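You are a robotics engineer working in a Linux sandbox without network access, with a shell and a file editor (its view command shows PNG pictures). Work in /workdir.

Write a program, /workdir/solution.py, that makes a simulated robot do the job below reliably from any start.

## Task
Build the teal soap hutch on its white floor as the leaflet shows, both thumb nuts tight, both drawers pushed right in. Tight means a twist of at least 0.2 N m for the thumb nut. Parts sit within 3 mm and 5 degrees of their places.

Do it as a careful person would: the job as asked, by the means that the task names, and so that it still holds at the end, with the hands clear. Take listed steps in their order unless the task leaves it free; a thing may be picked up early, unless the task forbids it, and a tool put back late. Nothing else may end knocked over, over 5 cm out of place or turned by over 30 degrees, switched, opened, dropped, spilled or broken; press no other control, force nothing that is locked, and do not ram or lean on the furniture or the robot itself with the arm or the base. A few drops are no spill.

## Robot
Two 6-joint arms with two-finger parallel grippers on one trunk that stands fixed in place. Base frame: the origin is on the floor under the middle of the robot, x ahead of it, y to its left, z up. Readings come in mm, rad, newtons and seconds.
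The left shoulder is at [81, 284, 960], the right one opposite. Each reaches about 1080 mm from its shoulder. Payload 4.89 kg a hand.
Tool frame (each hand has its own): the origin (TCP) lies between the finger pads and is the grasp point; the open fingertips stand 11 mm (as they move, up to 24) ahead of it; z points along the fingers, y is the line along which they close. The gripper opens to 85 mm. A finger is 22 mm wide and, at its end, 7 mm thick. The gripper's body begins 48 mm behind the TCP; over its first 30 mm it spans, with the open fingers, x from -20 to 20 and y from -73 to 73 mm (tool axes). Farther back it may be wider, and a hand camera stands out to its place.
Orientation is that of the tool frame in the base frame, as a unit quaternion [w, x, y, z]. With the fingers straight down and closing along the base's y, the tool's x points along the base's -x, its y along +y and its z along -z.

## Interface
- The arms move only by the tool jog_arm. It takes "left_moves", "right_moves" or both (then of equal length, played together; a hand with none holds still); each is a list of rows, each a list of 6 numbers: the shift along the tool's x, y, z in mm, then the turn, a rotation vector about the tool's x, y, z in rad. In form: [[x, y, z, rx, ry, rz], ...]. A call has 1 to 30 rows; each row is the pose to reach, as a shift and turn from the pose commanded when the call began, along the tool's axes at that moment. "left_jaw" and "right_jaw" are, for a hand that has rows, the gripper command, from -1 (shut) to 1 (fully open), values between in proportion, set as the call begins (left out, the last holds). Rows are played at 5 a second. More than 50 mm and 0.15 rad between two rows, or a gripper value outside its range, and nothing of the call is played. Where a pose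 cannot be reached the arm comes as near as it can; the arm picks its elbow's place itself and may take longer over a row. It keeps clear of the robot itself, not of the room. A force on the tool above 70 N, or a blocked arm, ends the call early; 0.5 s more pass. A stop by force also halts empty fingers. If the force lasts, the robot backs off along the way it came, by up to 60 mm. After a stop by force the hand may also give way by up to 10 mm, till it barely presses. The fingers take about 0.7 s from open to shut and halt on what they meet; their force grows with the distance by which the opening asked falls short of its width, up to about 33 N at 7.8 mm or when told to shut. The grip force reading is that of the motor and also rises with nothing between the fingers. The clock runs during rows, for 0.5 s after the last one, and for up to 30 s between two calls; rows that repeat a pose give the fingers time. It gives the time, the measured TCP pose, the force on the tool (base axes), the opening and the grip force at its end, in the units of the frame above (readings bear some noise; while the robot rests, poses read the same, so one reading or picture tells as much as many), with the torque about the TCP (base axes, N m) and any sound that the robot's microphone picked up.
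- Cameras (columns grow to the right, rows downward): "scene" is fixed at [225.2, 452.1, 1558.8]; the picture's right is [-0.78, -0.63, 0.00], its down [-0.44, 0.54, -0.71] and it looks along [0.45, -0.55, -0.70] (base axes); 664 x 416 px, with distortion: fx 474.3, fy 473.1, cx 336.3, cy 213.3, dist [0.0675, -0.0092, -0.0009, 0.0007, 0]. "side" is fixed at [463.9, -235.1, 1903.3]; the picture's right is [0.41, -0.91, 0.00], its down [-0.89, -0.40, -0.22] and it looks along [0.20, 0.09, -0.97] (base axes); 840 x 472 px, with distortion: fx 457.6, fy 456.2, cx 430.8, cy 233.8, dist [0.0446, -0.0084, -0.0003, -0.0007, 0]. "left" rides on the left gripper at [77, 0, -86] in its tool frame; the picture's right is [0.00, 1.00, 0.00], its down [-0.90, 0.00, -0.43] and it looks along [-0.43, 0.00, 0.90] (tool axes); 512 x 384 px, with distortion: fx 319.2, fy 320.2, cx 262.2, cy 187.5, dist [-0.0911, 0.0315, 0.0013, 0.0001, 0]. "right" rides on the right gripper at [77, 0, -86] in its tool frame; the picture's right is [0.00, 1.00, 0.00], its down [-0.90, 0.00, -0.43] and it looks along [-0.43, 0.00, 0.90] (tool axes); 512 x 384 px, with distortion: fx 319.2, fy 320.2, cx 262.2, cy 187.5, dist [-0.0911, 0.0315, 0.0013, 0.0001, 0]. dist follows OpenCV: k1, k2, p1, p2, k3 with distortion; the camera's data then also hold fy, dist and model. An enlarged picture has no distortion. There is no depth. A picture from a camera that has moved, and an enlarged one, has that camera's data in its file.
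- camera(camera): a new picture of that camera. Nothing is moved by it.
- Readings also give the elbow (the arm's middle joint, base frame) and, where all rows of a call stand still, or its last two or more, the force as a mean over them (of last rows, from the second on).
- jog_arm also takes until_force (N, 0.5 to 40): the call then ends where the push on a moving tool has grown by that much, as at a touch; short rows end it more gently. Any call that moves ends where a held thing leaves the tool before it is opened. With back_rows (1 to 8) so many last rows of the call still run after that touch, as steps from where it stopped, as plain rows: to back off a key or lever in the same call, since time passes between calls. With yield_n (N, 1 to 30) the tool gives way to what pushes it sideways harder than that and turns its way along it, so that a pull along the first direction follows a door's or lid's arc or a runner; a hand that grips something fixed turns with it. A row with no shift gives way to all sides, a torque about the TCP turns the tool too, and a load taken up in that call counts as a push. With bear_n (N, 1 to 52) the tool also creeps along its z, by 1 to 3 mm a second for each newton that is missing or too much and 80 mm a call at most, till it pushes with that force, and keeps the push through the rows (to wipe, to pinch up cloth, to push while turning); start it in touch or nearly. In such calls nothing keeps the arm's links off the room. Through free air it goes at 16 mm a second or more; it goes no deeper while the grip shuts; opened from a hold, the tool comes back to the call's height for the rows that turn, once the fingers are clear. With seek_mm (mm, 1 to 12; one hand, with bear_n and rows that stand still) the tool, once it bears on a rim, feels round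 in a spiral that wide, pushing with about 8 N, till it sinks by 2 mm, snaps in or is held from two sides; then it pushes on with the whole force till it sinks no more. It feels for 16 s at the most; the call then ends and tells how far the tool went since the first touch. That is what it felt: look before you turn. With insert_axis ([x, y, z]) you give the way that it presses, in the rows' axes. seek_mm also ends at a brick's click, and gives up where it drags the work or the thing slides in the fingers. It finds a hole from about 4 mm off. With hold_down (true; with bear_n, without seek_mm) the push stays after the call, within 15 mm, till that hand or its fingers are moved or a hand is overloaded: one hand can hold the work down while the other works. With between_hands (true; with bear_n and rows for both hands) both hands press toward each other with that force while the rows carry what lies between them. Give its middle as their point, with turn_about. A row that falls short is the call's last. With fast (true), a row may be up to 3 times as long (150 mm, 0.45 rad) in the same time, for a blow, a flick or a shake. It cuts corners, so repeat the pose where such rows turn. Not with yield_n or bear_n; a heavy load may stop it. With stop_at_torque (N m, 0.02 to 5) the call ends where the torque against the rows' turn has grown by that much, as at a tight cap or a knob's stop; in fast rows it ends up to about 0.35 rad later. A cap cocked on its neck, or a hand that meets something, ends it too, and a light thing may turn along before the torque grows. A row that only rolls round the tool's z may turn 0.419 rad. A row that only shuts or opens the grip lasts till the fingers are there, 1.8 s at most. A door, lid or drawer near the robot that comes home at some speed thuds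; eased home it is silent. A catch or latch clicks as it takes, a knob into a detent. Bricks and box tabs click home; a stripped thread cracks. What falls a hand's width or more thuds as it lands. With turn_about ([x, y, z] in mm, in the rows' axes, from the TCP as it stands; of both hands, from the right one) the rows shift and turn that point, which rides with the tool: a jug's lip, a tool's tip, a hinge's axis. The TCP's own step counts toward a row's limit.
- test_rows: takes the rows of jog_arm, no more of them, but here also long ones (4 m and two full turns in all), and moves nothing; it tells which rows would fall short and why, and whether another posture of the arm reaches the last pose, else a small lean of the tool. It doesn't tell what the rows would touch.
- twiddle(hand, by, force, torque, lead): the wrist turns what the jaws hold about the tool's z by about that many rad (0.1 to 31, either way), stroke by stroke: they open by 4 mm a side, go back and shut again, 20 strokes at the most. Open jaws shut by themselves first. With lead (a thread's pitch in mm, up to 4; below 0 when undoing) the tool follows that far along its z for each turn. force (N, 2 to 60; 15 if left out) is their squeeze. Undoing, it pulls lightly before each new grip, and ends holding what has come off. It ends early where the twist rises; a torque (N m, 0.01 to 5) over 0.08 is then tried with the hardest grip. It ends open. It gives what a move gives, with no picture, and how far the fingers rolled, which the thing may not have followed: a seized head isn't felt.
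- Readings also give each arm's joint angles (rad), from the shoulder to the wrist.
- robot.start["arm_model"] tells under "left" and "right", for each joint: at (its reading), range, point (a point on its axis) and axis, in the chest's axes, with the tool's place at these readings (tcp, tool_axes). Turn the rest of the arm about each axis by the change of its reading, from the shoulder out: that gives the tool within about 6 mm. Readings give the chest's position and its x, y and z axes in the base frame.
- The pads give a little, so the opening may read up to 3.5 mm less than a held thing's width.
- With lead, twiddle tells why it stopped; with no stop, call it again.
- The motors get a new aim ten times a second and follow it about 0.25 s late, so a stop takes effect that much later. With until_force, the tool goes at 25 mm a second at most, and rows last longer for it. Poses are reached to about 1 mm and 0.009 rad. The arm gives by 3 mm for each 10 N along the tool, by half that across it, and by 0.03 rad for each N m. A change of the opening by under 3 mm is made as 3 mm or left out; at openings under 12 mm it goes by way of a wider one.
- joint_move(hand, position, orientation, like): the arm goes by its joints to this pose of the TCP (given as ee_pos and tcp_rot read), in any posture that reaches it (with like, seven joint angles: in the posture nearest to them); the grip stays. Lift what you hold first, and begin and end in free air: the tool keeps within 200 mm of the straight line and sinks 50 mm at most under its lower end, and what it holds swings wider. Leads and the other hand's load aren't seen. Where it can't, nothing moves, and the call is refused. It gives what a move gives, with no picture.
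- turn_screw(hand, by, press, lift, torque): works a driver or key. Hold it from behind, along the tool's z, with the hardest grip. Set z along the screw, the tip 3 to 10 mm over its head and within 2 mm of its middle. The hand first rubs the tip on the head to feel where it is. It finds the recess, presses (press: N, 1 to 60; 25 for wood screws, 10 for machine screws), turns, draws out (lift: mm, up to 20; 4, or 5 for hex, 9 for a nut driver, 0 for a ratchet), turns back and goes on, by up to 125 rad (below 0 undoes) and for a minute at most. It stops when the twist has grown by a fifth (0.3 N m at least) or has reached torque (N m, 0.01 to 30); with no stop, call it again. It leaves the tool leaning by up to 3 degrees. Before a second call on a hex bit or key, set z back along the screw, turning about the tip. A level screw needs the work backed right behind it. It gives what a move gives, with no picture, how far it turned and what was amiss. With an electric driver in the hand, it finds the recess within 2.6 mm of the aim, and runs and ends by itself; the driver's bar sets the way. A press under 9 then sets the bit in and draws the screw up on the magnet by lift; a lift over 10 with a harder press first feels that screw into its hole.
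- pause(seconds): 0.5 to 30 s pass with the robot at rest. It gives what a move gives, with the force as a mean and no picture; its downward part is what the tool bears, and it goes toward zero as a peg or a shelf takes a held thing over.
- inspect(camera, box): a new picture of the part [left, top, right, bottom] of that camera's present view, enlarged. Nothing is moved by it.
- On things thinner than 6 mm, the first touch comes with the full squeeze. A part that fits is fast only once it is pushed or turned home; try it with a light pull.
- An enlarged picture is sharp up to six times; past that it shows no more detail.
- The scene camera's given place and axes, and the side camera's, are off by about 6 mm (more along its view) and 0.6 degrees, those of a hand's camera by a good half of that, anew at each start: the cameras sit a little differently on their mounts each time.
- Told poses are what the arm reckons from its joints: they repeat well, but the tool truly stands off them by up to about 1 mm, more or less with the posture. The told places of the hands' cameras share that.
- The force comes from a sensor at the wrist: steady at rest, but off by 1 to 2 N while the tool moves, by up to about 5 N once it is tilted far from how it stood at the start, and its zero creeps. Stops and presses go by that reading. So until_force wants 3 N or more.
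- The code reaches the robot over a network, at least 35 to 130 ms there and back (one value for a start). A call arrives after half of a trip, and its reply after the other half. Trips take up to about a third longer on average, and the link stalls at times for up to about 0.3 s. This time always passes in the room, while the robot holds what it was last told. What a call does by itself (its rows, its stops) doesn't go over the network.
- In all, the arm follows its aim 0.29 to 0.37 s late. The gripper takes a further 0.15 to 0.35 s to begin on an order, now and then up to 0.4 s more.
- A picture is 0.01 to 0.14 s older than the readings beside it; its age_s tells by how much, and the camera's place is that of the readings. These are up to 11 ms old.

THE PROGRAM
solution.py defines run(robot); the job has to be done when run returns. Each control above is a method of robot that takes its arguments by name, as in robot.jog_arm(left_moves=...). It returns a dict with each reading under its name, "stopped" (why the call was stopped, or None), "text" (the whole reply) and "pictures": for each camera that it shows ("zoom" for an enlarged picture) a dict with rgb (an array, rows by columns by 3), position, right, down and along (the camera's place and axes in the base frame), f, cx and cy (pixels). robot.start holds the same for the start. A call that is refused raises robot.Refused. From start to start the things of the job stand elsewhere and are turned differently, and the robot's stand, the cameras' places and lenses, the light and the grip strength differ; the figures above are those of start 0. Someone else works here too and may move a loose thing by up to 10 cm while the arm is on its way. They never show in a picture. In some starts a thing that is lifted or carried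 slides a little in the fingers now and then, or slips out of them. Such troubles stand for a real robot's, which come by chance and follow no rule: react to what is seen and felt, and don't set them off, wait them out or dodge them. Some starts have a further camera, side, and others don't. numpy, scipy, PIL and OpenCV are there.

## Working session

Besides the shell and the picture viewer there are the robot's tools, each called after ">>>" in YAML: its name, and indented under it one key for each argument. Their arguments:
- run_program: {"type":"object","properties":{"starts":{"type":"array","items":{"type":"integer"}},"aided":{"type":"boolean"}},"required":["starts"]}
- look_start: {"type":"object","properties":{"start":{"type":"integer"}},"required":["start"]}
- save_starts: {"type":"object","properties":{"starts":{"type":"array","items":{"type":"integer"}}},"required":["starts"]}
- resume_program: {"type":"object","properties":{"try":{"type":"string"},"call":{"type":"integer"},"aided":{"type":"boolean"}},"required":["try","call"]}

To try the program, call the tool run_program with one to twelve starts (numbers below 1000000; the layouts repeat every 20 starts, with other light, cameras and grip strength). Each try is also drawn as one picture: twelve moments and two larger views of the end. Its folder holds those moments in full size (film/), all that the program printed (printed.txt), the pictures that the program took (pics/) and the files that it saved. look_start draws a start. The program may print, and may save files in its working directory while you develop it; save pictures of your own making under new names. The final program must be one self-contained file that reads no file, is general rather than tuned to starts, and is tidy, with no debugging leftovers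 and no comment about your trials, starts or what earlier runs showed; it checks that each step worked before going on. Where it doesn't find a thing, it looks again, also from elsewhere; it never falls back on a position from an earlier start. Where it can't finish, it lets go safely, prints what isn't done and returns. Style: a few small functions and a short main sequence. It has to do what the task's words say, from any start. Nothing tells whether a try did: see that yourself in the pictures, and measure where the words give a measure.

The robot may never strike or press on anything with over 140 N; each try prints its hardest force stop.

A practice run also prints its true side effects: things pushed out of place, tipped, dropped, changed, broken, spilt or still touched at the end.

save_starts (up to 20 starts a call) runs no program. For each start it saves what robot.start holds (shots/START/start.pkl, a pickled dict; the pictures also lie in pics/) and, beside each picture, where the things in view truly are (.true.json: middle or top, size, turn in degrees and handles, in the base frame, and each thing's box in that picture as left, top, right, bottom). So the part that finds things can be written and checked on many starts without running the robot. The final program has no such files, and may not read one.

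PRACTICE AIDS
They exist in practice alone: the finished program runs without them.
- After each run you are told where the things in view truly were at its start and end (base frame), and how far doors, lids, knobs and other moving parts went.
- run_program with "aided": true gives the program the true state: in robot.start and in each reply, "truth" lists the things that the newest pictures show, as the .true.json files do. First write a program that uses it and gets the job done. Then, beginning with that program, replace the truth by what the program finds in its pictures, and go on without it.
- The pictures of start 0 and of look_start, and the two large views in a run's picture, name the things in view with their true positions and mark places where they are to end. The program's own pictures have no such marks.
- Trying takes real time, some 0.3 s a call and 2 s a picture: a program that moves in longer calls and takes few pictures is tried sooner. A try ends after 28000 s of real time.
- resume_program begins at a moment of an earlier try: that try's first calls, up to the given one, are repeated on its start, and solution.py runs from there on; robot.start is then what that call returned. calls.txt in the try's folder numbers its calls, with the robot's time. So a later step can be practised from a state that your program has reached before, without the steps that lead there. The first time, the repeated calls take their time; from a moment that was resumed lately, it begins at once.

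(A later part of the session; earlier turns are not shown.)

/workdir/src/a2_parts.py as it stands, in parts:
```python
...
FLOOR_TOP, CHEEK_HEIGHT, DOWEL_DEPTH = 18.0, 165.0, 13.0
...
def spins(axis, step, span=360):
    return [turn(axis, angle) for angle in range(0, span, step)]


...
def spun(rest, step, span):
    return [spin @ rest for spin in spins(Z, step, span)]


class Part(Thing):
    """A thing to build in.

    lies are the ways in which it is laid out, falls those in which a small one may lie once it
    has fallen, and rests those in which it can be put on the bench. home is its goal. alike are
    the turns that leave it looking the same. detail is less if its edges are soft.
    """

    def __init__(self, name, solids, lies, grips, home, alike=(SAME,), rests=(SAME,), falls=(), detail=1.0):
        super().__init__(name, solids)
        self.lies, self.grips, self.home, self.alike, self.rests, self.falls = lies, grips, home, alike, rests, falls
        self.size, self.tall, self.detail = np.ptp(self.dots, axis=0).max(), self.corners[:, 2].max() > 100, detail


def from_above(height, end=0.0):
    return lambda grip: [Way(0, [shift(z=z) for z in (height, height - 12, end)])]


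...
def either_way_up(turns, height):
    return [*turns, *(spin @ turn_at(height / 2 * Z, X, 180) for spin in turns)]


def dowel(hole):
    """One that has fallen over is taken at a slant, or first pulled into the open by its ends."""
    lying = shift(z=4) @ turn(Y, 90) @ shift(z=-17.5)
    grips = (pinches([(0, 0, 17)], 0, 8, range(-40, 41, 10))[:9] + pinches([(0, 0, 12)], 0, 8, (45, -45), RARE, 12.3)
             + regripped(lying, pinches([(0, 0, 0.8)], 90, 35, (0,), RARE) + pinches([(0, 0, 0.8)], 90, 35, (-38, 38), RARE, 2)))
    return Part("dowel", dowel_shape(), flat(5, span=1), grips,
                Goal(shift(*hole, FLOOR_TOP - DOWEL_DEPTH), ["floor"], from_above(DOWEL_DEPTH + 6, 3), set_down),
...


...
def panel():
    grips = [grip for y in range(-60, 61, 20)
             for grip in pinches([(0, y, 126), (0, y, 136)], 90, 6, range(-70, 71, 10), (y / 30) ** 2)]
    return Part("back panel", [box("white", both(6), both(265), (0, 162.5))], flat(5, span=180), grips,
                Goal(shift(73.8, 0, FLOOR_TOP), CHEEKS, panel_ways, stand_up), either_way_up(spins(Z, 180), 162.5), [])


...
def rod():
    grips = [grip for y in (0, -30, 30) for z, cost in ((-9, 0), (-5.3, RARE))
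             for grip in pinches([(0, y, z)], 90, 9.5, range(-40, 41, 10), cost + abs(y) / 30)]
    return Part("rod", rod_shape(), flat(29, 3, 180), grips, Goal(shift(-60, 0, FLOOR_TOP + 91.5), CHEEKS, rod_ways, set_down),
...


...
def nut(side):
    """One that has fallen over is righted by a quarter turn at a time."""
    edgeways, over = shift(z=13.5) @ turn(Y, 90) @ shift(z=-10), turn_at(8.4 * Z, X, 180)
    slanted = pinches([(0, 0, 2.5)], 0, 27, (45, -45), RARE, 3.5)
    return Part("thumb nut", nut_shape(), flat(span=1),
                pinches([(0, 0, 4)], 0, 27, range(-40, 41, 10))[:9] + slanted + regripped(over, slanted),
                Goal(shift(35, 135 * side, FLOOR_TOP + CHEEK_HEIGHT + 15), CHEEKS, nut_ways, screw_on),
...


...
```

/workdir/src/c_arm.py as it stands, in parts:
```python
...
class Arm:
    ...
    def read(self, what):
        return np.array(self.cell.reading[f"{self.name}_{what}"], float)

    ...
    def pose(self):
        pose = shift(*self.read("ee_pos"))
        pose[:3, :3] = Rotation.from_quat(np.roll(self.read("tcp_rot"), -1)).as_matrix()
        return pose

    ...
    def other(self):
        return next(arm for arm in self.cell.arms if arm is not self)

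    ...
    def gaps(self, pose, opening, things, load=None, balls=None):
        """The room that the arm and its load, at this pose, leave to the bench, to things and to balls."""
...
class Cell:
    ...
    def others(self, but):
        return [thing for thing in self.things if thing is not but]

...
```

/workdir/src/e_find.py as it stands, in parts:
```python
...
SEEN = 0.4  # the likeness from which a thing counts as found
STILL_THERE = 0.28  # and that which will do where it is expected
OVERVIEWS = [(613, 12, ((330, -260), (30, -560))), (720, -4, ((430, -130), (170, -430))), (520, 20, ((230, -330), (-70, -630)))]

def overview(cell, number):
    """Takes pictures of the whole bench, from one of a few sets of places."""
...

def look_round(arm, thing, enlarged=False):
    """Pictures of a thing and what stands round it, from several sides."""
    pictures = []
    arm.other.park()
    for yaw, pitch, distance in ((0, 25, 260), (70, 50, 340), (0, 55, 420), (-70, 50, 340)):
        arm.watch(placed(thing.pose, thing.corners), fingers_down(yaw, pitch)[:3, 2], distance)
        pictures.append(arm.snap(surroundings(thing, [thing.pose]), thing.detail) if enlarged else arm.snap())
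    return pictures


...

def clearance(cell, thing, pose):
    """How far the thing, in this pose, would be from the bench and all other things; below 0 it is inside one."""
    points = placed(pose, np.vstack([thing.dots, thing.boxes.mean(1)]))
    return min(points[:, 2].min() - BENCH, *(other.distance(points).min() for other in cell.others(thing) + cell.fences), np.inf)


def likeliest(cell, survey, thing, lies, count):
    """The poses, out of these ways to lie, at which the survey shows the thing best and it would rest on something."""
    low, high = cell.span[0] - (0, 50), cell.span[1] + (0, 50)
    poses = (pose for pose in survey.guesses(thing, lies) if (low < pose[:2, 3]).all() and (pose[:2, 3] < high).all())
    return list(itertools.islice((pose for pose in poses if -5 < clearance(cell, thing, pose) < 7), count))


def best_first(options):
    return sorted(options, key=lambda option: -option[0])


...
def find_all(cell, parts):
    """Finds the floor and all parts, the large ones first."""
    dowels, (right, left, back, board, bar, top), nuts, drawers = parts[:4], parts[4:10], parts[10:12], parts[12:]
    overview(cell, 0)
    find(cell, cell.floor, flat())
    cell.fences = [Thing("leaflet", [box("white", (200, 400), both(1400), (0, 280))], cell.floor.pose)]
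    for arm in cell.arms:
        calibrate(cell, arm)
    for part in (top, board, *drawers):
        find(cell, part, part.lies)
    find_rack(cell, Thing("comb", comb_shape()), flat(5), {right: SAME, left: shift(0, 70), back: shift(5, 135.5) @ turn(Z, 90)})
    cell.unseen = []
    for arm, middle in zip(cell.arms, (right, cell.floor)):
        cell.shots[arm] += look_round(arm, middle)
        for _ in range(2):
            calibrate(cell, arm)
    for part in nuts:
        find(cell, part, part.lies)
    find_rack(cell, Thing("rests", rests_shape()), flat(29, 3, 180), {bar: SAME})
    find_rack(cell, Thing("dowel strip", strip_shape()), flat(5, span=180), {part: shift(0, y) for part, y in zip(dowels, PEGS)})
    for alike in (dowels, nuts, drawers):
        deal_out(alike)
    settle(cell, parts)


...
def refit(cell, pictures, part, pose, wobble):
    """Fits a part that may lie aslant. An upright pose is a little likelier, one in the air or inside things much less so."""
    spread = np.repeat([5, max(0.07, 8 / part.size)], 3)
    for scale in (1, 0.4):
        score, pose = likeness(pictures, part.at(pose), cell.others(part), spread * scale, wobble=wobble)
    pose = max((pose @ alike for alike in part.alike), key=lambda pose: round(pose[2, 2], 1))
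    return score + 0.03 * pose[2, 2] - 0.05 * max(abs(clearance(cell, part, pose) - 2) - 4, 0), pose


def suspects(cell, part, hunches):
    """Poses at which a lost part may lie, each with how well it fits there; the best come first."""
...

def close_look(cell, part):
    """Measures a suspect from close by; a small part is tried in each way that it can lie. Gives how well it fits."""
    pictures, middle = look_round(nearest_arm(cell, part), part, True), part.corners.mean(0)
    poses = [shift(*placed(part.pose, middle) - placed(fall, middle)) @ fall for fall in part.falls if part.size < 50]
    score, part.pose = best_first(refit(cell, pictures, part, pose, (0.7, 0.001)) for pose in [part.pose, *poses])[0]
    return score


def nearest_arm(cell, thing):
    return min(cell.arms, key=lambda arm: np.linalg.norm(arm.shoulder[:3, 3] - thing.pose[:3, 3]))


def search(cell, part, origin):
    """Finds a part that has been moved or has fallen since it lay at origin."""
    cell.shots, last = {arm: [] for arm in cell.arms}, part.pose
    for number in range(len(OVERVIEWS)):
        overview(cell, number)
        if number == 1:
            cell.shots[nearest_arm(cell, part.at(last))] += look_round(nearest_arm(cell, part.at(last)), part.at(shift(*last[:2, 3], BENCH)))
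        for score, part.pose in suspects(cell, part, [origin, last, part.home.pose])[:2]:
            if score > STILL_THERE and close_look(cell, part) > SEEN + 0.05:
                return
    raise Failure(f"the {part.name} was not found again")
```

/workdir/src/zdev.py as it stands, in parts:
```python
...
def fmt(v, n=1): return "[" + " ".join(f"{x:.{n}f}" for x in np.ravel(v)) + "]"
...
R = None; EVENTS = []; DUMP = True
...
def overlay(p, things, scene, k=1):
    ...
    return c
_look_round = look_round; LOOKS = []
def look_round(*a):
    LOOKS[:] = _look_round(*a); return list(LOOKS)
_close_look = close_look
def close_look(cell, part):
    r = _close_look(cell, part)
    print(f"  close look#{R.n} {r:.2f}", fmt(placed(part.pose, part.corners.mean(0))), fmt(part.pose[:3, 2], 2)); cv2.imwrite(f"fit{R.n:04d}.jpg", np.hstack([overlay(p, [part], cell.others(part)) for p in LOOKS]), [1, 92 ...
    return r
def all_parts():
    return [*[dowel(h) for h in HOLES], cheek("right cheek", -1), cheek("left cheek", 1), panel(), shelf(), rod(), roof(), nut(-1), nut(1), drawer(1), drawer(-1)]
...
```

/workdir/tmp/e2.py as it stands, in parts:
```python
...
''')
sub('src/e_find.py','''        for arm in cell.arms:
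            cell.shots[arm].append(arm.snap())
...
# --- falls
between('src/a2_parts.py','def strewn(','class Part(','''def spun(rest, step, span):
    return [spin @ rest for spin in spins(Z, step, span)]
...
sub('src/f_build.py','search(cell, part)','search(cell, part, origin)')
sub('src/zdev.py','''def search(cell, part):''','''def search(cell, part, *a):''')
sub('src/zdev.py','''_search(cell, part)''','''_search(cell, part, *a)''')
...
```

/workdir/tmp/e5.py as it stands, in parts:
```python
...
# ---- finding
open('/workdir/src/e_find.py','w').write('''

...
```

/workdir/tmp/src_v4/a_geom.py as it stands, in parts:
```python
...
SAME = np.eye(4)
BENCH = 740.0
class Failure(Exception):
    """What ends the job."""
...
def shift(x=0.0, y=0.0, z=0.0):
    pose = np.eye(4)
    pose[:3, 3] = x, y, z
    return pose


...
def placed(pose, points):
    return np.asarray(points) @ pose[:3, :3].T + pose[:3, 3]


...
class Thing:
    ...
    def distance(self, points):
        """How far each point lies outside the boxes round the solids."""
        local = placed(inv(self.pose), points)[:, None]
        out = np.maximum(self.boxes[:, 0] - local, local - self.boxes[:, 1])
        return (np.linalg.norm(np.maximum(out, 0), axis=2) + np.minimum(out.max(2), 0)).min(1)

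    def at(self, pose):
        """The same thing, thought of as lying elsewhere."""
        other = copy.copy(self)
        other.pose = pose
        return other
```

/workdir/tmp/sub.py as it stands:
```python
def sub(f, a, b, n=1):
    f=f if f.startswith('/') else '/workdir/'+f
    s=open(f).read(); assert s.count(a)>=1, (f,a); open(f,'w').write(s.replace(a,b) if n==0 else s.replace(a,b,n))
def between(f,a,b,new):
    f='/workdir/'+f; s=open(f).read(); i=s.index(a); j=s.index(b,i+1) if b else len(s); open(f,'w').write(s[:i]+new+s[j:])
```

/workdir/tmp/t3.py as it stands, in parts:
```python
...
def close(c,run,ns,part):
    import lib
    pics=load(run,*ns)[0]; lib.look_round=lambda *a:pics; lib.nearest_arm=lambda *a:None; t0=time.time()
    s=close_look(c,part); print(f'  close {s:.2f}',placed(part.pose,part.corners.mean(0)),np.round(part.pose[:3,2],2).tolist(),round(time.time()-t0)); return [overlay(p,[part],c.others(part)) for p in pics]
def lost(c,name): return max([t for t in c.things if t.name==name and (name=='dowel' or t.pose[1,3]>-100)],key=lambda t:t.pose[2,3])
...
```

View /workdir/tmp/m1.png

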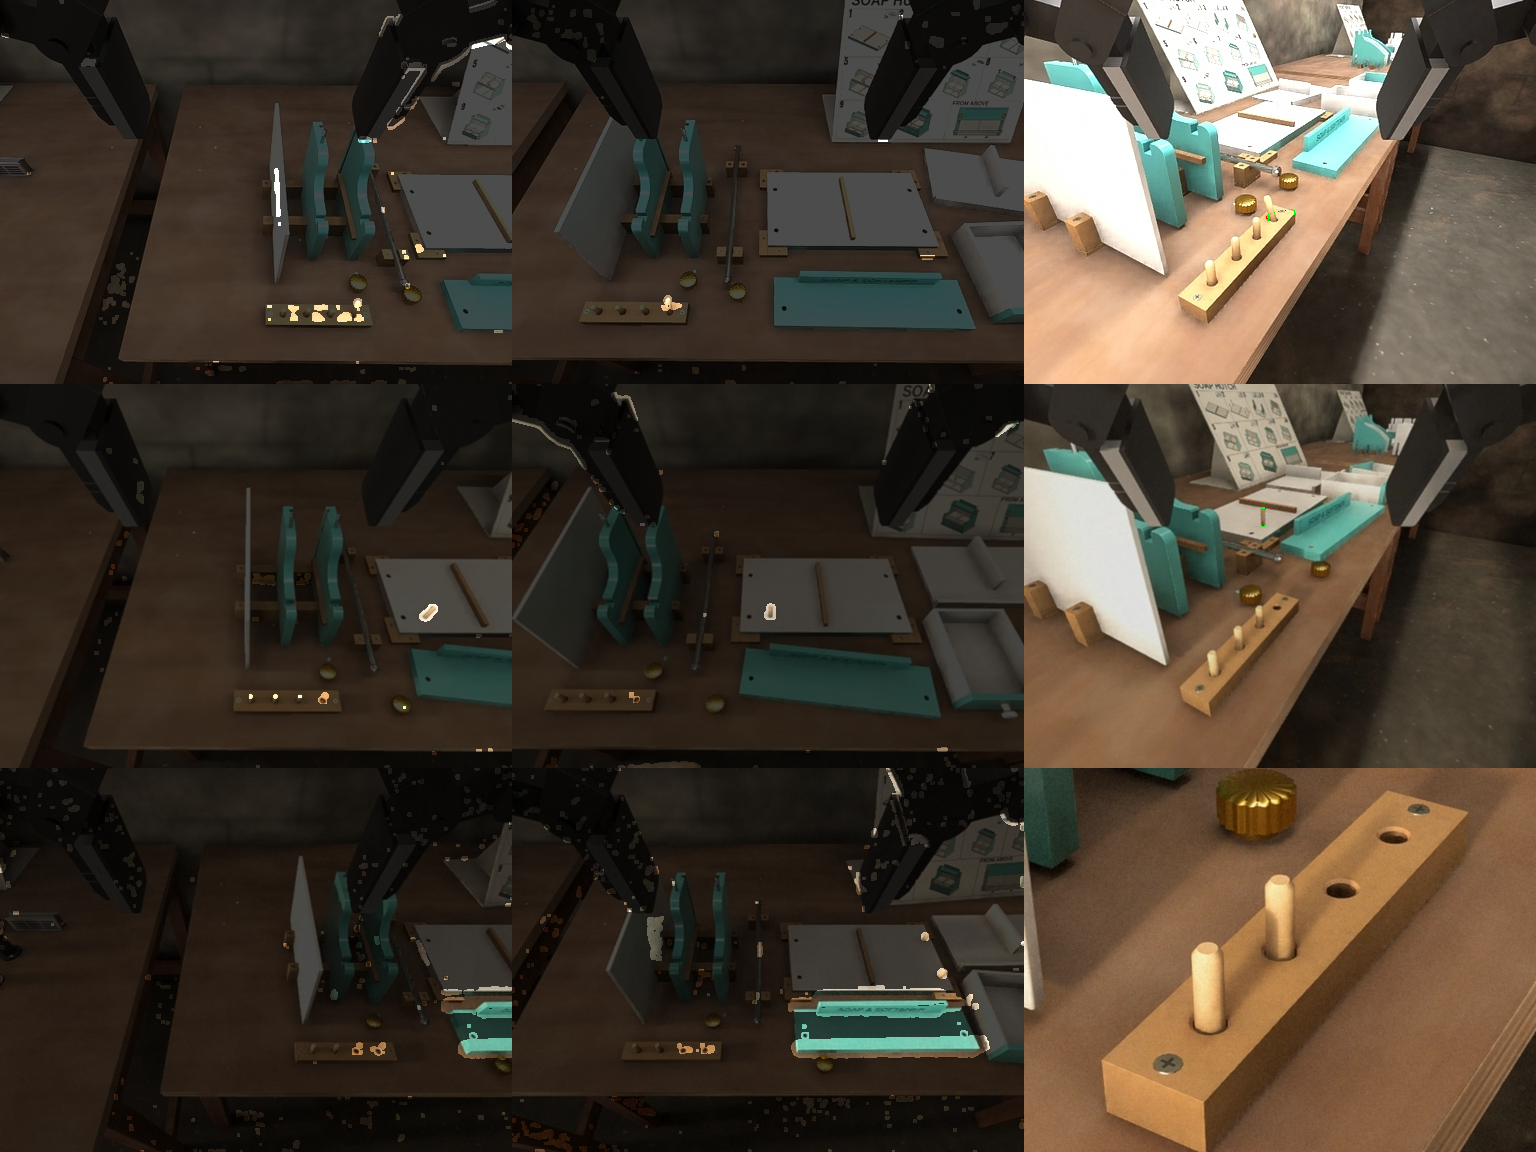

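```bash
cd /workdir/tmp; cat > e3.py <<'EOF'
from sub import *
between('src/a2_parts.py','class Part(','def from_above(','''class Part(Thing):
    """A thing to build in; lies are the ways in which it is laid out, and home is its goal."""

    alike = [SAME]  # the turns that leave it looking the same
    rests = [SAME]  # the ways in which it can be put on the bench
    falls = []  # the ways in which it may lie once it has fallen, if they are few
    detail = 1.0  # less if its edges are soft
    sinks = 0.0  # how deep it may stand in a hole

    def __init__(self, name, solids, lies, grips, home, **traits):
        super().__init__(name, solids)
        self.lies, self.grips, self.home = lies, grips, home
        self.size, self.tall = np.ptp(self.dots, axis=0).max(), self.corners[:, 2].max() > 100
        vars(self).update(traits)


''')
sub('src/a2_parts.py','''either_way_up(spins(Z, 15), 35), [lying], [SAME, *spun(lying, 15, 180)])''','''alike=either_way_up(spins(Z, 15), 35), rests=[lying], falls=[SAME, *spun(lying, 15, 180)], sinks=DOWEL_DEPTH)''')
sub('src/a2_parts.py','''either_way_up(spins(Z, 180), 162.5), [])''','''alike=either_way_up(spins(Z, 180), 162.5), rests=[])''')
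sub('src/a2_parts.py','''spins(Z, 180), [shift(z=7.5)], spun(shift(z=7.5), 3, 180))''','''alike=spins(Z, 180), rests=[shift(z=7.5)], falls=spun(shift(z=7.5), 3, 180))''')
sub('src/a2_parts.py','''spins(Z, 15), [SAME, edgeways], [SAME, over, *spun(edgeways, 30, 360)], 0.45)''','''alike=spins(Z, 15), rests=[SAME, edgeways], falls=[SAME, over, *spun(edgeways, 30, 360)], detail=0.45)''')
between('src/e_find.py','def clearance(','def likeliest(','''def clearances(cell, thing, pose):
    """How far the thing's points, in this pose, would be from the bench and all other things; below 0 they are inside."""
    points = placed(pose, np.vstack([thing.dots, thing.boxes.mean(1)]))
    return np.min([points[:, 2] - BENCH, *(other.distance(points) for other in cell.others(thing) + cell.fences)], axis=0)


''')
sub('src/e_find.py','-5 < clearance(cell, thing, pose) < 7','-5 < clearances(cell, thing, pose).min() < 7')
sub('src/e_find.py','''    return score + 0.03 * pose[2, 2] - 0.05 * max(abs(clearance(cell, part, pose) - 2) - 4, 0), pose
''','''    gaps = clearances(cell, part, pose)
    amiss = max(gaps.min() - 6, -gaps.min() - 2 - part.sinks * pose[2, 2] ** 2, 0)
    return (score + 0.03 * pose[2, 2] - 0.05 * amiss) * ((gaps < 1.5).mean() < 0.8), pose
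''')
between('src/e_find.py','def close_look(',None,'''def close_look(cell, part):
    """Fits a suspect from close by; a small part is tried in each way that it can lie."""
    pictures, middle = look_round(cell, part, True), part.corners.mean(0)
    poses = [shift(*placed(part.pose, middle) - placed(fall, middle)) @ fall for fall in part.falls if part.size < 50]
    return best_first(refit(cell, pictures, part, pose, (0.7, 0.001)) for pose in [part.pose, *poses])[0]


def search(cell, part, origin):
    """Finds a part that has been moved or has fallen since it lay at origin."""
    cell.shots, last, found = {arm: [] for arm in cell.arms}, part.pose, [(0, part.pose)]
    for number in range(len(OVERVIEWS)):
        overview(cell, number)
        if number == 1:
            cell.shots[None] = look_round(cell, part.at(shift(*last[:2, 3], BENCH)))
        for score, part.pose in suspects(cell, part, [origin, last, part.home.pose])[:2]:
            if score > STILL_THERE and found[0][0] < SURE:
                found = best_first([*found, close_look(cell, part)])
        score, part.pose = found[0]
        if score > SURE - 0.07 * number:
            return
    raise Failure(f"the {part.name} was not found again")
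''')
between('src/e_find.py','def nearest_arm(','def search(','''def search(''' ) if 0 else None
s=open('/workdir/src/e_find.py').read(); print('nearest_arm' in s)
sub('src/e_find.py','''STILL_THERE = 0.28  # and that which will do where it is expected
''','''STILL_THERE = 0.28  # that which will do where it is expected
SURE = 0.6  # and that at which a search ends at once
''')
sub('src/e_find.py','''def look_round(arm, thing, enlarged=False):
    """Pictures of a thing and what stands round it, from several sides."""
    pictures = []
''','''def look_round(cell, thing, enlarged=False, arm=None):
    """Pictures of a thing and what stands round it, from several sides, by the nearer arm if none is named."""
    arm, pictures = arm or min(cell.arms, key=lambda arm: abs(arm.shoulder[1, 3] - thing.pose[1, 3])), []
''')
sub('src/e_find.py','look_round(arm, middle)','look_round(cell, middle, arm=arm)')
between('src/zdev.py','_look_round = ','def all_parts','''_look_round = look_round; LOOKS = []
def look_round(*a, **k):
    LOOKS[:] = _look_round(*a, **k); return list(LOOKS)
_close_look = close_look
def close_look(cell, part):
    r, P = _close_look(cell, part)
    print(f"  close look#{R.n} {r:.2f}", fmt(placed(P, part.corners.mean(0))), fmt(P[:3, 2], 2)); cv2.imwrite(f"fit{R.n:04d}.jpg", np.hstack([overlay(p, [part.at(P)], cell.others(part)) for p in LOOKS]), [1, 92])
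    return r, P
''')
sub('tmp/t3.py','s=close_look(c,part);','s,part.pose=close_look(c,part);')
EOF
python e3.py; grep -n "nearest_arm" ../src/*; export OMP_NUM_THREADS=1; (python t3.py 0 3 > o1.txt 2>&1 &  python t3.py 3 5 > o2.txt 2>&1; wait); cat o1.txt o2.txt
```

```text
False
dowel truth (655, 170, 767) 
   0.59 [649.1 172.4 760.9] [-0.1 -0.   1. ] 
   0.30 [645.2 264.7 763.6] [-0.9  0.3  0. ] 
   0.24 [760.8  21.6 756.9] [-0.8 -0.6  0.1] 
   0.24 [758.2  31.2 757.5] [-1.   0.2  0.1] 26
  close 0.68 [651.9 172.6 754.3] [0.11, 0.0, 0.99] 26
dowel truth (795, 17, 775) 
   0.76 [794.5  15.8 773.7] [-0. -0.  1.] 
   0.57 [646.8 211.2 761.7] [-0.2 -0.3  0.9] 
   0.33 [803.4   5.4 759.8] [-0.7  0.8  0. ] 
   0.27 [802.6  25.4 760.1] [-0.7 -0.7  0.2] 26
  close 0.82 [793.3  15.8 774.8] [-0.05, 0.01, 1.0] 19
dowel truth (700, 193, 762) 
   0.79 [ 939.8 -317.   761.3] [ 0. -0.  1.] 
   0.53 [792.4 -48.5 759.9] [ 0.9 -0.2  0.3] 
   0.52 [789.8 -47.8 765.6] [1.  0.1 0.2] 
   0.33 [ 945.5 -327.6  757.8] [-0.5  0.9  0.1] 27
  close 0.03 [ 939.8 -317.   761.3] [0.0, 0.0, 1.0] 9
dowel truth ? 
   0.80 [738.8   3.7 745.7] [-0.1  1.   0.1] 
   0.77 [733.4  11.1 755.4] [-0.4 -0.2  0.9] 
   0.42 [653.7  60.7 761.2] [0.1 0.1 1. ] 
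   0.39 [ 738.9 -197.6  760.9] [0.2 0.1 1. ] 27
thumb nut truth (690, -21, 748, 180) 
   0.66 [689.  -20.1 744.9] [0.1 0.  1. ] 
   0.66 [689.  -20.1 744.9] [0.1 0.  1. ] 
   0.64 [689.1 -20.3 751.4] [-0.4 -0.9  0.2] 
   0.53 [688.7 -19.  749.6] [ 0.7 -0.7  0.1] 27
  close 0.78 [690.5 -19.2 748.5] [-0.0, 0.01, -1.0] 18
```

```bash
cd /workdir; ls; ls src; wc -l src/*.py; cat build.py
```

```text
build.py
pics
runs
shots
solution.py
src
start0
tmp
a2_parts.py
a_geom.py
b2_search.py
b_see.py
c_arm.py
d_plan.py
e_find.py
f_build.py
zdev.py
  242 src/a2_parts.py
  169 src/a_geom.py
  107 src/b2_search.py
  239 src/b_see.py
  239 src/c_arm.py
  125 src/d_plan.py
  174 src/e_find.py
  292 src/f_build.py
  131 src/zdev.py
 1718 total
#!/usr/bin/env python
# build.py final | dev [upto] [run_dir k] [extra.py]
import sys,glob,json,pickle,base64
fs=sorted([f for f in glob.glob('/workdir/src/*.py') if 'zdev' not in f],key=lambda f:f.replace('_','0'))
s=''.join(open(f).read() for f in fs)
if sys.argv[1]=='dev':
    a=[x for x in sys.argv[2:] if not x.endswith('.py')]; upto=int(a[0]) if a else 14; st=''
    if len(a)>1:
        st=json.load(open(glob.glob(f'/workdir/runs/{a[1]}/**/state{a[2]}.json',recursive=True)[0])); print('resume at call',pickle.loads(base64.b64decode(st))['n'])
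    s+=f'\nSTATE={st!r}\nUPTO={upto}\nPAD=45\n'+open('/workdir/src/zdev.py').read()
    for x in sys.argv[2:]:
        if x.endswith('.py'): s+='\n'+open(x).read()
compile(s,'solution.py','exec'); open('/workdir/solution.py','w').write(s); print(len(s.splitlines()),'lines')
```

```bash
cd /workdir; cat src/a_geom.py src/a2_parts.py
```

```text
"""Builds the soap hutch in the leaflet's order, guided by the two hand cameras.

Lengths are in mm and poses are 4 x 4 matrices in the base frame. A part's own axes are those
that it has in the finished hutch: x to the back, y to the left, z up.
"""
import collections
import contextlib
import copy
import functools
import itertools

import cv2
import numpy as np
from scipy.linalg import eigh
from scipy.spatial.distance import cdist
from scipy.spatial.transform import Rotation

X, Y, Z = np.eye(3)
SAME = np.eye(4)
BENCH = 740.0


class Failure(Exception):
    """What ends the job."""


class Trouble(Failure):
    """A step that did not work, but may be tried again."""


# ---------------------------------------------------------------- poses

def shift(x=0.0, y=0.0, z=0.0):
    pose = np.eye(4)
    pose[:3, 3] = x, y, z
    return pose


def twist(step):
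    """The pose that shifts by step[:3] and turns by the rotation vector step[3:]."""
    pose = shift(*step[:3])
    pose[:3, :3] = cv2.Rodrigues(np.array(step[3:], float))[0]
    return pose


def turn(axis, degrees):
    pose = np.eye(4)
    pose[:3, :3] = cv2.Rodrigues(axis * np.radians(degrees))[0]
    return pose


def turn_at(point, axis, degrees):
    return shift(*point) @ turn(axis, degrees) @ inv(shift(*point))


def fingers_down(yaw, tilt):
    """The tool with its fingers down, tilted forward about the line along which they close."""
    return turn(Z, yaw) @ turn(Y, 180 - tilt)


def inv(pose):
    return np.linalg.inv(pose)


def step_between(a, b):
    """The shift and turn that lead from pose a to pose b, along the axes of a."""
    way = inv(a) @ b
    return np.r_[way[:3, 3], Rotation.from_matrix(way[:3, :3]).as_rotvec()]


def apart(a, b):
    """How far two poses lie apart, in mm and degrees."""
    step = step_between(a, b)
    return np.linalg.norm(step[:3]), np.degrees(np.linalg.norm(step[3:]))


def placed(pose, points):
    return np.asarray(points) @ pose[:3, :3].T + pose[:3, 3]


def unit(v):
    return v / np.maximum(np.linalg.norm(v, axis=-1, keepdims=True), 1e-9)


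# ---------------------------------------------------------------- shapes

def loft(colour, outlines, axis, levels):
    """The faces and edges of a solid that has these outlines at rising levels along the axis 0, 1 or 2."""
    rings = np.array([np.insert(np.array(outline, float), axis, level, 1) for outline, level in zip(outlines, levels)])
    up = np.eye(3)[axis]
    if np.cross(rings[0], np.roll(rings[0], -1, 0)).sum(0) @ up < 0:
        rings = rings[:, ::-1]
    ahead = np.roll(rings, -1, 1)
    sides = unit(np.cross(ahead[:-1] - rings[:-1], rings[1:] - rings[:-1]))
    normals = np.concatenate([[sides[0] * 0 - up], sides, [sides[0] * 0 + up]])
    faces, edges = [(rings[0], -up, colour, False), (rings[-1], up, colour, False)], []
    for k, i in np.ndindex(rings.shape[:2]):
        edges.append((rings[k, i], ahead[k, i], normals[k, i], normals[k + 1, i]))
        if k < len(sides):
            rounded = max(sides[k, i] @ sides[k, i - 1], sides[k, i] @ sides[k, (i + 1) % len(rings[k])]) > 0.8
            faces.append((np.array([rings[k, i], ahead[k, i], ahead[k + 1, i], rings[k + 1, i]]), sides[k, i], colour, rounded))
            edges.append((rings[k, i], rings[k + 1, i], sides[k, i - 1], sides[k, i]))
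    return faces, edges


def prism(colour, outline, axis, low, high):
    return loft(colour, [outline] * 2, axis, sorted((low, high)))


def box(colour, xs, ys, zs):
    return prism(colour, [(xs[0], ys[0]), (xs[1], ys[0]), (xs[1], ys[1]), (xs[0], ys[1])], 2, *zs)


def arc(centre, radius, start, end, count):
    angles = np.radians(np.linspace(start, end, count))
    return list(np.c_[np.cos(angles), np.sin(angles)] * radius + centre)


def peg(colour, centre, width, axis, low, high):
    return prism(colour, arc(centre, width / 2, 0, 342, 20), axis, low, high)


def turned(colour, centre, widths, levels):
    return loft(colour, [arc(centre, width / 2, 0, 342, 20) for width in widths], 2, levels)


def unmarked(solid):
    """A solid that hides and bars things, but whose own edges are not looked for."""
    faces, edges = solid
    return faces, [(a, b, 0 * a, 0 * b) for a, b, _, _ in edges]


def moved(pose, solids):
    axes = pose[:3, :3]
    return [([(placed(pose, corners), axes @ normal, *look) for corners, normal, *look in faces],
             [(*placed(pose, (a, b)), axes @ one, axes @ other) for a, b, one, other in edges]) for faces, edges in solids]


def both(size):
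    return -size / 2, size / 2


class Thing:
    """A rigid thing made of prisms, with its pose as last measured."""

    def __init__(self, name, solids, pose=None):
        self.name, self.solids, self.pose = name, solids, pose
        self.faces = [face for faces, _ in solids for face in faces]
        self.edges = np.array([edge for _, edges in solids for edge in edges])
        ends = [np.array(edges)[:, :2].reshape(-1, 3) for _, edges in solids]
        self.boxes = np.array([(corners.min(0), corners.max(0)) for corners in ends])
        self.dots = np.vstack([np.linspace(a, b, int(np.linalg.norm(b - a) / 12) + 2) for a, b, _, _ in self.edges])
        self.dots = self.dots[np.unique(np.round(self.dots / 3), axis=0, return_index=True)[1]]
        self.corners = np.array(list(itertools.product(*zip(self.dots.min(0), self.dots.max(0)))))

    def points(self):
        return placed(self.pose, self.dots)

    def distance(self, points):
        """How far each point lies outside the boxes round the solids."""
        local = placed(inv(self.pose), points)[:, None]
        out = np.maximum(self.boxes[:, 0] - local, local - self.boxes[:, 1])
        return (np.linalg.norm(np.maximum(out, 0), axis=2) + np.minimum(out.max(2), 0)).min(1)

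    def at(self, pose):
        """The same thing, thought of as lying elsewhere."""
        other = copy.copy(self)
        other.pose = pose
        return other


# ---------------------------------------------------------------- the parts

HOLES = [(x, y) for y in (-135, 135) for x in (40, -55)]
PEGS = (-54, -18, 18, 54)
FLOOR_TOP, CHEEK_HEIGHT, DOWEL_DEPTH = 18.0, 165.0, 13.0
LOOSE = 38.0  # the opening at which the back panel can swing upright between leaning fingers


def floor_shape():
    jig = [unmarked(box("wood", (x * i, 103 * i), (y * j, 168 * j), (0, 11)))
           for i in (-1, 1) for j in (-1, 1) for x, y in ((48, 150.5), (85.5, 111))]
    return [box("white", (-84.9, 85), both(300), (0, 18)), box("teal", (-85, -84.9), both(300), (0, 17.9)),
            box("wood", (-75, 65), both(8), (18, 29.5)), *(peg("dark", hole, 10.3, 2, 18, 18.05) for hole in HOLES), *jig]


def dowel_shape():
    return [turned("wood", (0, 0), (5.3, 8, 8, 5.3), (0, 2.5, 32.5, 35))]


def strip_shape():
    return [box("wood", both(30), both(160), (-5, 12.5)), *(peg("dark", (0, y), 10.3, 2, 12.5, 12.55) for y in PEGS),
            *(peg("white", (0, y), 7, 2, 12.5, 12.55) for y in (-72, 72))]


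def comb_shape():
    bars = [(x - 9, x + 9) for x in (-24.5, 60.5)]
    return [*(box("wood", xs, ys, (-5, 34.5)) for xs in bars for ys in ((-22, -8), (8, 62), (78, 132), (139, 156.5))),
            *(unmarked(box("wood", xs, (-21.9, 156.4), (-5, -0.1))) for xs in bars)]


def rests_shape():
    return [*(box("wood", (6 * i, 22 * i), (90.5 * j, 108.5 * j), (-29, 3.5)) for i in (-1, 1) for j in (-1, 1)),
            *(unmarked(box("wood", both(43), (90.6 * j, 108.4 * j), (-29, -5))) for j in (-1, 1))]


def cheek_shape(inward):
    low = [(-85, 0), (85, 0), (85, 100), (-54, 100), (-54, 86.7), (-66, 86.7), (-66, 100), *arc((-73, 88), 12, 90, 180, 5)]
    high = [(85, 100), (85, 165), *arc((22, 145), 20, 90, 180, 6), *arc((-33, 135), 35, 0, -90, 8)]
    return [prism("teal", low, 1, *both(15)), prism("teal", high, 1, *both(15)), peg("steel", (35, 0), 5.7, 2, 165, 190),
            box("wood", (-74, 66), (7.5 * inward, 15.5 * inward), (52, 60)),
            box("wood", (70.5, 77.2), (1.5 * inward, 7.52 * inward), (1, 165.02))]


def shelf_shape():
    return [box("white", (-68, 77), both(253), (0, 8.6)), box("white", (-77, -68), both(253), (0, 19.4)),
            box("white", (-40, 77), both(9), (8.6, 41.4))]


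def rod_shape():
    return [peg("steel", (0, 0), 9.5, 1, *both(289)), *(peg("steel", (0, 0), 15, 1, s * 144.5, s * 154) for s in (-1, 1))]


def roof_shape():
    return [box("teal", both(75), both(300), (0, 15)), box("teal", (28.5, 37.5), both(220), (15, 43)),
            *(peg("dark", (-12.5, y), 7.5, 2, 15, 15.05) for y in (-135, 135))]


def nut_shape():
    return [peg("brass", (0, 0), 18.3, 2, 0, 4.8), turned("brass", (0, 0), (27, 27, 22.5), (4.8, 15.7, 16.8))]


def drawer_shape():
    return [box("teal", (-77, -68), both(121), (0, 49.3)), box("white", (71, 77), both(109), (0, 45)),
            *(box("white", (-68, 77), (s * 54.5, s * 60.5), (0, 45)) for s in (-1, 1)),
            box("white", (-68, 71), both(109), (0, 4)),
            peg("white", (0, 27), 9, 0, -88.5, -77), peg("white", (0, 27), 17, 0, -94, -88.5)]


def fingertip(opening):
    """How far the fingertips stand ahead of the TCP."""
    return np.sqrt(57 ** 2 - (opening / 2 - 5) ** 2) - 32.6


def hand_shape(opening):
    gap, tip = opening / 2, fingertip(opening)
    finger = [(gap, tip), (gap + 7.5, tip), (gap + 7.5, tip - 8), (gap + 14, tip - 8), (gap + 14, tip - 42), (gap, tip - 42)]
    links = [(gap, tip - 43), (gap + 14, tip - 36), (gap + 32, tip - 42), (62 + 0.12 * opening, -62 - 0.3 * opening),
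             (45, -100), (0, -100), (0, -47), (0.7 * gap, -47)]
    return [*(prism("dark", np.array(part) * [side, 1], 0, *both(width))
              for part, width in ((finger, 22), (links, 36)) for side in (-1, 1)),
            box("dark", (58, 95), both(28), (-116, -80)), box("dark", (-54, -30), both(28), (-116, -80)),
            prism("dark", arc((0, 0), 39, 0, 315, 8), 2, -200, -100)]


# A grip is the tool's pose, seen from the part. A goal is a place for a part, with the names of the things
# that take it there, a function that gives the ways in for a grip, and one that ends the job.
# A way holds the part's poses, seen from the goal: first those while it is held, then those
# that the hand goes on to as if it still held it.
Grip = collections.namedtuple("Grip", "cost pose width point")
Goal = collections.namedtuple("Goal", "pose mates ways finish")
Way = collections.namedtuple("Way", "cost held after turn", defaults=[(), SAME])
CHEEKS = ("right cheek", "left cheek")
RARE = 8.0  # the cost of a grip that is only meant for a fallen part


def pinches(points, yaw, width, tilts, cost=0.0, short=0.0):
    """Grips whose fingertips cross one of the points, the first being the best, or end so far short of it.

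    At yaw 0 they close along y.
    """
    return [Grip(cost + 0.3 * k + (tilt / 40) ** 2,
                 shift(*point) @ turn(Z, yaw + flip) @ shift(-short * np.sign(tilt)) @ fingers_down(0, tilt)
                 @ shift(-np.clip(0.3 * tilt, -11, 11), 0, -fingertip(width)), width, np.array(point, float))
            for k, point in enumerate(points) for flip in (0, 180) for tilt in tilts]


def regripped(pose, grips):
    """The same grips on a part that is turned by pose."""
    return [grip._replace(pose=inv(pose) @ grip.pose) for grip in grips]


def spins(axis, step, span=360):
    return [turn(axis, angle) for angle in range(0, span, step)]


def flat(height=0.0, step=5, span=360):
    """The ways in which a thing may stand on the bench."""
    return [shift(z=BENCH + height) @ spin for spin in spins(Z, step, span)]


def spun(rest, step, span):
    return [spin @ rest for spin in spins(Z, step, span)]


class Part(Thing):
    """A thing to build in; lies are the ways in which it is laid out, and home is its goal."""

    alike = [SAME]  # the turns that leave it looking the same
    rests = [SAME]  # the ways in which it can be put on the bench
    falls = []  # the ways in which it may lie once it has fallen, if they are few
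    detail = 1.0  # less if its edges are soft
    sinks = 0.0  # how deep it may stand in a hole

    def __init__(self, name, solids, lies, grips, home, **traits):
        super().__init__(name, solids)
        self.lies, self.grips, self.home = lies, grips, home
        self.size, self.tall = np.ptp(self.dots, axis=0).max(), self.corners[:, 2].max() > 100
        vars(self).update(traits)


def from_above(height, end=0.0):
    return lambda grip: [Way(0, [shift(z=z) for z in (height, height - 12, end)])]


def shelf_ways(grip):
    """Rolled, the shelf is narrower and can't catch the edge of a cheek; it is levelled between them."""
    level = [shift(-30, 0, 4), shift(z=4), SAME]
    return [Way(0, [shift(x, 0, 32) @ turn_at(4.3 * Z, X, roll) for x in (-165, -147, -30)] + level) for roll in (-13, 13)]


def drawer_ways(grip):
    return [Way(0, [*(shift(x, 0, 3) for x in (-163, -135, -60)), shift(-60)])]


def panel_ways(grip):
    """The arms are too short to hold the panel upright over its grooves. It is set into their mouths
    leaning, drawn against their front walls and pushed upright by the loosened fingers."""
    steps = [shift(x, 0, CHEEK_HEIGHT + z) for x, z in ((2, 8), (2, -2), (-1, -3.5))]
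    loose = shift((LOOSE - grip.width) / 2)
    return [Way(lean / 3, [step @ turn_at(-3 * X, Y, -lean) for step in steps],
                [shift(z=CHEEK_HEIGHT - 3) @ tilt @ loose for tilt in (turn(Y, -lean), turn_at(grip.point, Y, -lean - 15))])
            for lean in range(9, 28, 3)]


def roof_ways(grip):
    """The holes have play enough for the roof to lean a little."""
    return [Way(lean / 2, [shift(z=z) @ turn_at((-37.5, 0, 0), Y, -lean) for z in (31, 19, 0)]) for lean in (0, 2, 4)]


def rod_ways(grip):
    return [Way(roll / 40, [shift(z=z) @ turn(Y, -roll) for z in (22, 11)]) for roll in (0, 15, 30, 45)]


def nut_ways(grip):
    """The hand screws the nut down in strokes, the longer the better."""
    return [Way(120 / half, [shift(z=z) @ turn(Z, half) for z in (16, 6.5)], [turn(Z, half * k) for k in (1, 0.5, 0, -0.5, -1)])
            for half in (30, 45, 60)]


def either_way_up(turns, height):
    return [*turns, *(spin @ turn_at(height / 2 * Z, X, 180) for spin in turns)]


def dowel(hole):
    """One that has fallen over is taken at a slant, or first pulled into the open by its ends."""
    lying = shift(z=4) @ turn(Y, 90) @ shift(z=-17.5)
    grips = (pinches([(0, 0, 17)], 0, 8, range(-40, 41, 10))[:9] + pinches([(0, 0, 12)], 0, 8, (45, -45), RARE, 12.3)
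             + regripped(lying, pinches([(0, 0, 0.8)], 90, 35, (0,), RARE) + pinches([(0, 0, 0.8)], 90, 35, (-38, 38), RARE, 2)))
    return Part("dowel", dowel_shape(), flat(5, span=1), grips,
                Goal(shift(*hole, FLOOR_TOP - DOWEL_DEPTH), ["floor"], from_above(DOWEL_DEPTH + 6, 3), set_down),
                alike=either_way_up(spins(Z, 15), 35), rests=[lying], falls=[SAME, *spun(lying, 15, 180)], sinks=DOWEL_DEPTH)


def cheek(name, side):
    """One that has fallen flat is taken by its stud."""
    grips = (pinches([(14, 0, 126), (-15, 0, 74), (-32, 0, 68)], 0, 15, range(-60, 61, 10))
             + pinches([(35, 0, 167)], 90, 5.7, (45, -45), RARE, 10.2))
    return Part(name, cheek_shape(-side), flat(5), grips,
                Goal(shift(0, 135 * side, FLOOR_TOP), ["floor", "dowel"], from_above(35 - DOWEL_DEPTH + 6), set_down))


def panel():
    grips = [grip for y in range(-60, 61, 20)
             for grip in pinches([(0, y, 126), (0, y, 136)], 90, 6, range(-70, 71, 10), (y / 30) ** 2)]
    return Part("back panel", [box("white", both(6), both(265), (0, 162.5))], flat(5, span=180), grips,
                Goal(shift(73.8, 0, FLOOR_TOP), CHEEKS, panel_ways, stand_up), alike=either_way_up(spins(Z, 180), 162.5), rests=[])


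def shelf():
    return Part("shelf", shelf_shape(), flat(), pinches([(x, 0, 13) for x in (0, 15, -15, 30, -25)], 0, 9, range(-30, 31, 10)),
                Goal(shift(-7, 0, FLOOR_TOP + 60), CHEEKS, shelf_ways, set_down))


def rod():
    grips = [grip for y in (0, -30, 30) for z, cost in ((-9, 0), (-5.3, RARE))
             for grip in pinches([(0, y, z)], 90, 9.5, range(-40, 41, 10), cost + abs(y) / 30)]
    return Part("rod", rod_shape(), flat(29, 3, 180), grips, Goal(shift(-60, 0, FLOOR_TOP + 91.5), CHEEKS, rod_ways, set_down),
                alike=spins(Z, 180), rests=[shift(z=7.5)], falls=spun(shift(z=7.5), 3, 180))


def roof():
    grips = [grip for y in range(-90, 91, 30) for point, width, cost in (((33, y, 19), 9, 0), ((0, y, 3.5), 75, 1))
             for grip in pinches([point], 90, width, range(-50, 51, 10), cost + (y / 40) ** 2)]
    return Part("roof", roof_shape(), flat(step=4), grips,
                Goal(shift(47.5, 0, FLOOR_TOP + CHEEK_HEIGHT), CHEEKS, roof_ways, set_down))


def nut(side):
    """One that has fallen over is righted by a quarter turn at a time."""
    edgeways, over = shift(z=13.5) @ turn(Y, 90) @ shift(z=-10), turn_at(8.4 * Z, X, 180)
    slanted = pinches([(0, 0, 2.5)], 0, 27, (45, -45), RARE, 3.5)
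    return Part("thumb nut", nut_shape(), flat(span=1),
                pinches([(0, 0, 4)], 0, 27, range(-40, 41, 10))[:9] + slanted + regripped(over, slanted),
                Goal(shift(35, 135 * side, FLOOR_TOP + CHEEK_HEIGHT + 15), CHEEKS, nut_ways, screw_on),
                alike=spins(Z, 15), rests=[SAME, edgeways], falls=[SAME, over, *spun(edgeways, 30, 360)], detail=0.45)


def drawer(side):
    return Part("drawer", drawer_shape(), flat(), pinches([(-72.5, y, 24) for y in (25, -25)], 90, 9, range(-30, 31, 10)),
                Goal(shift(-6.2, 65.75 * side, FLOOR_TOP), ["floor", *CHEEKS], drawer_ways, push_home))
```

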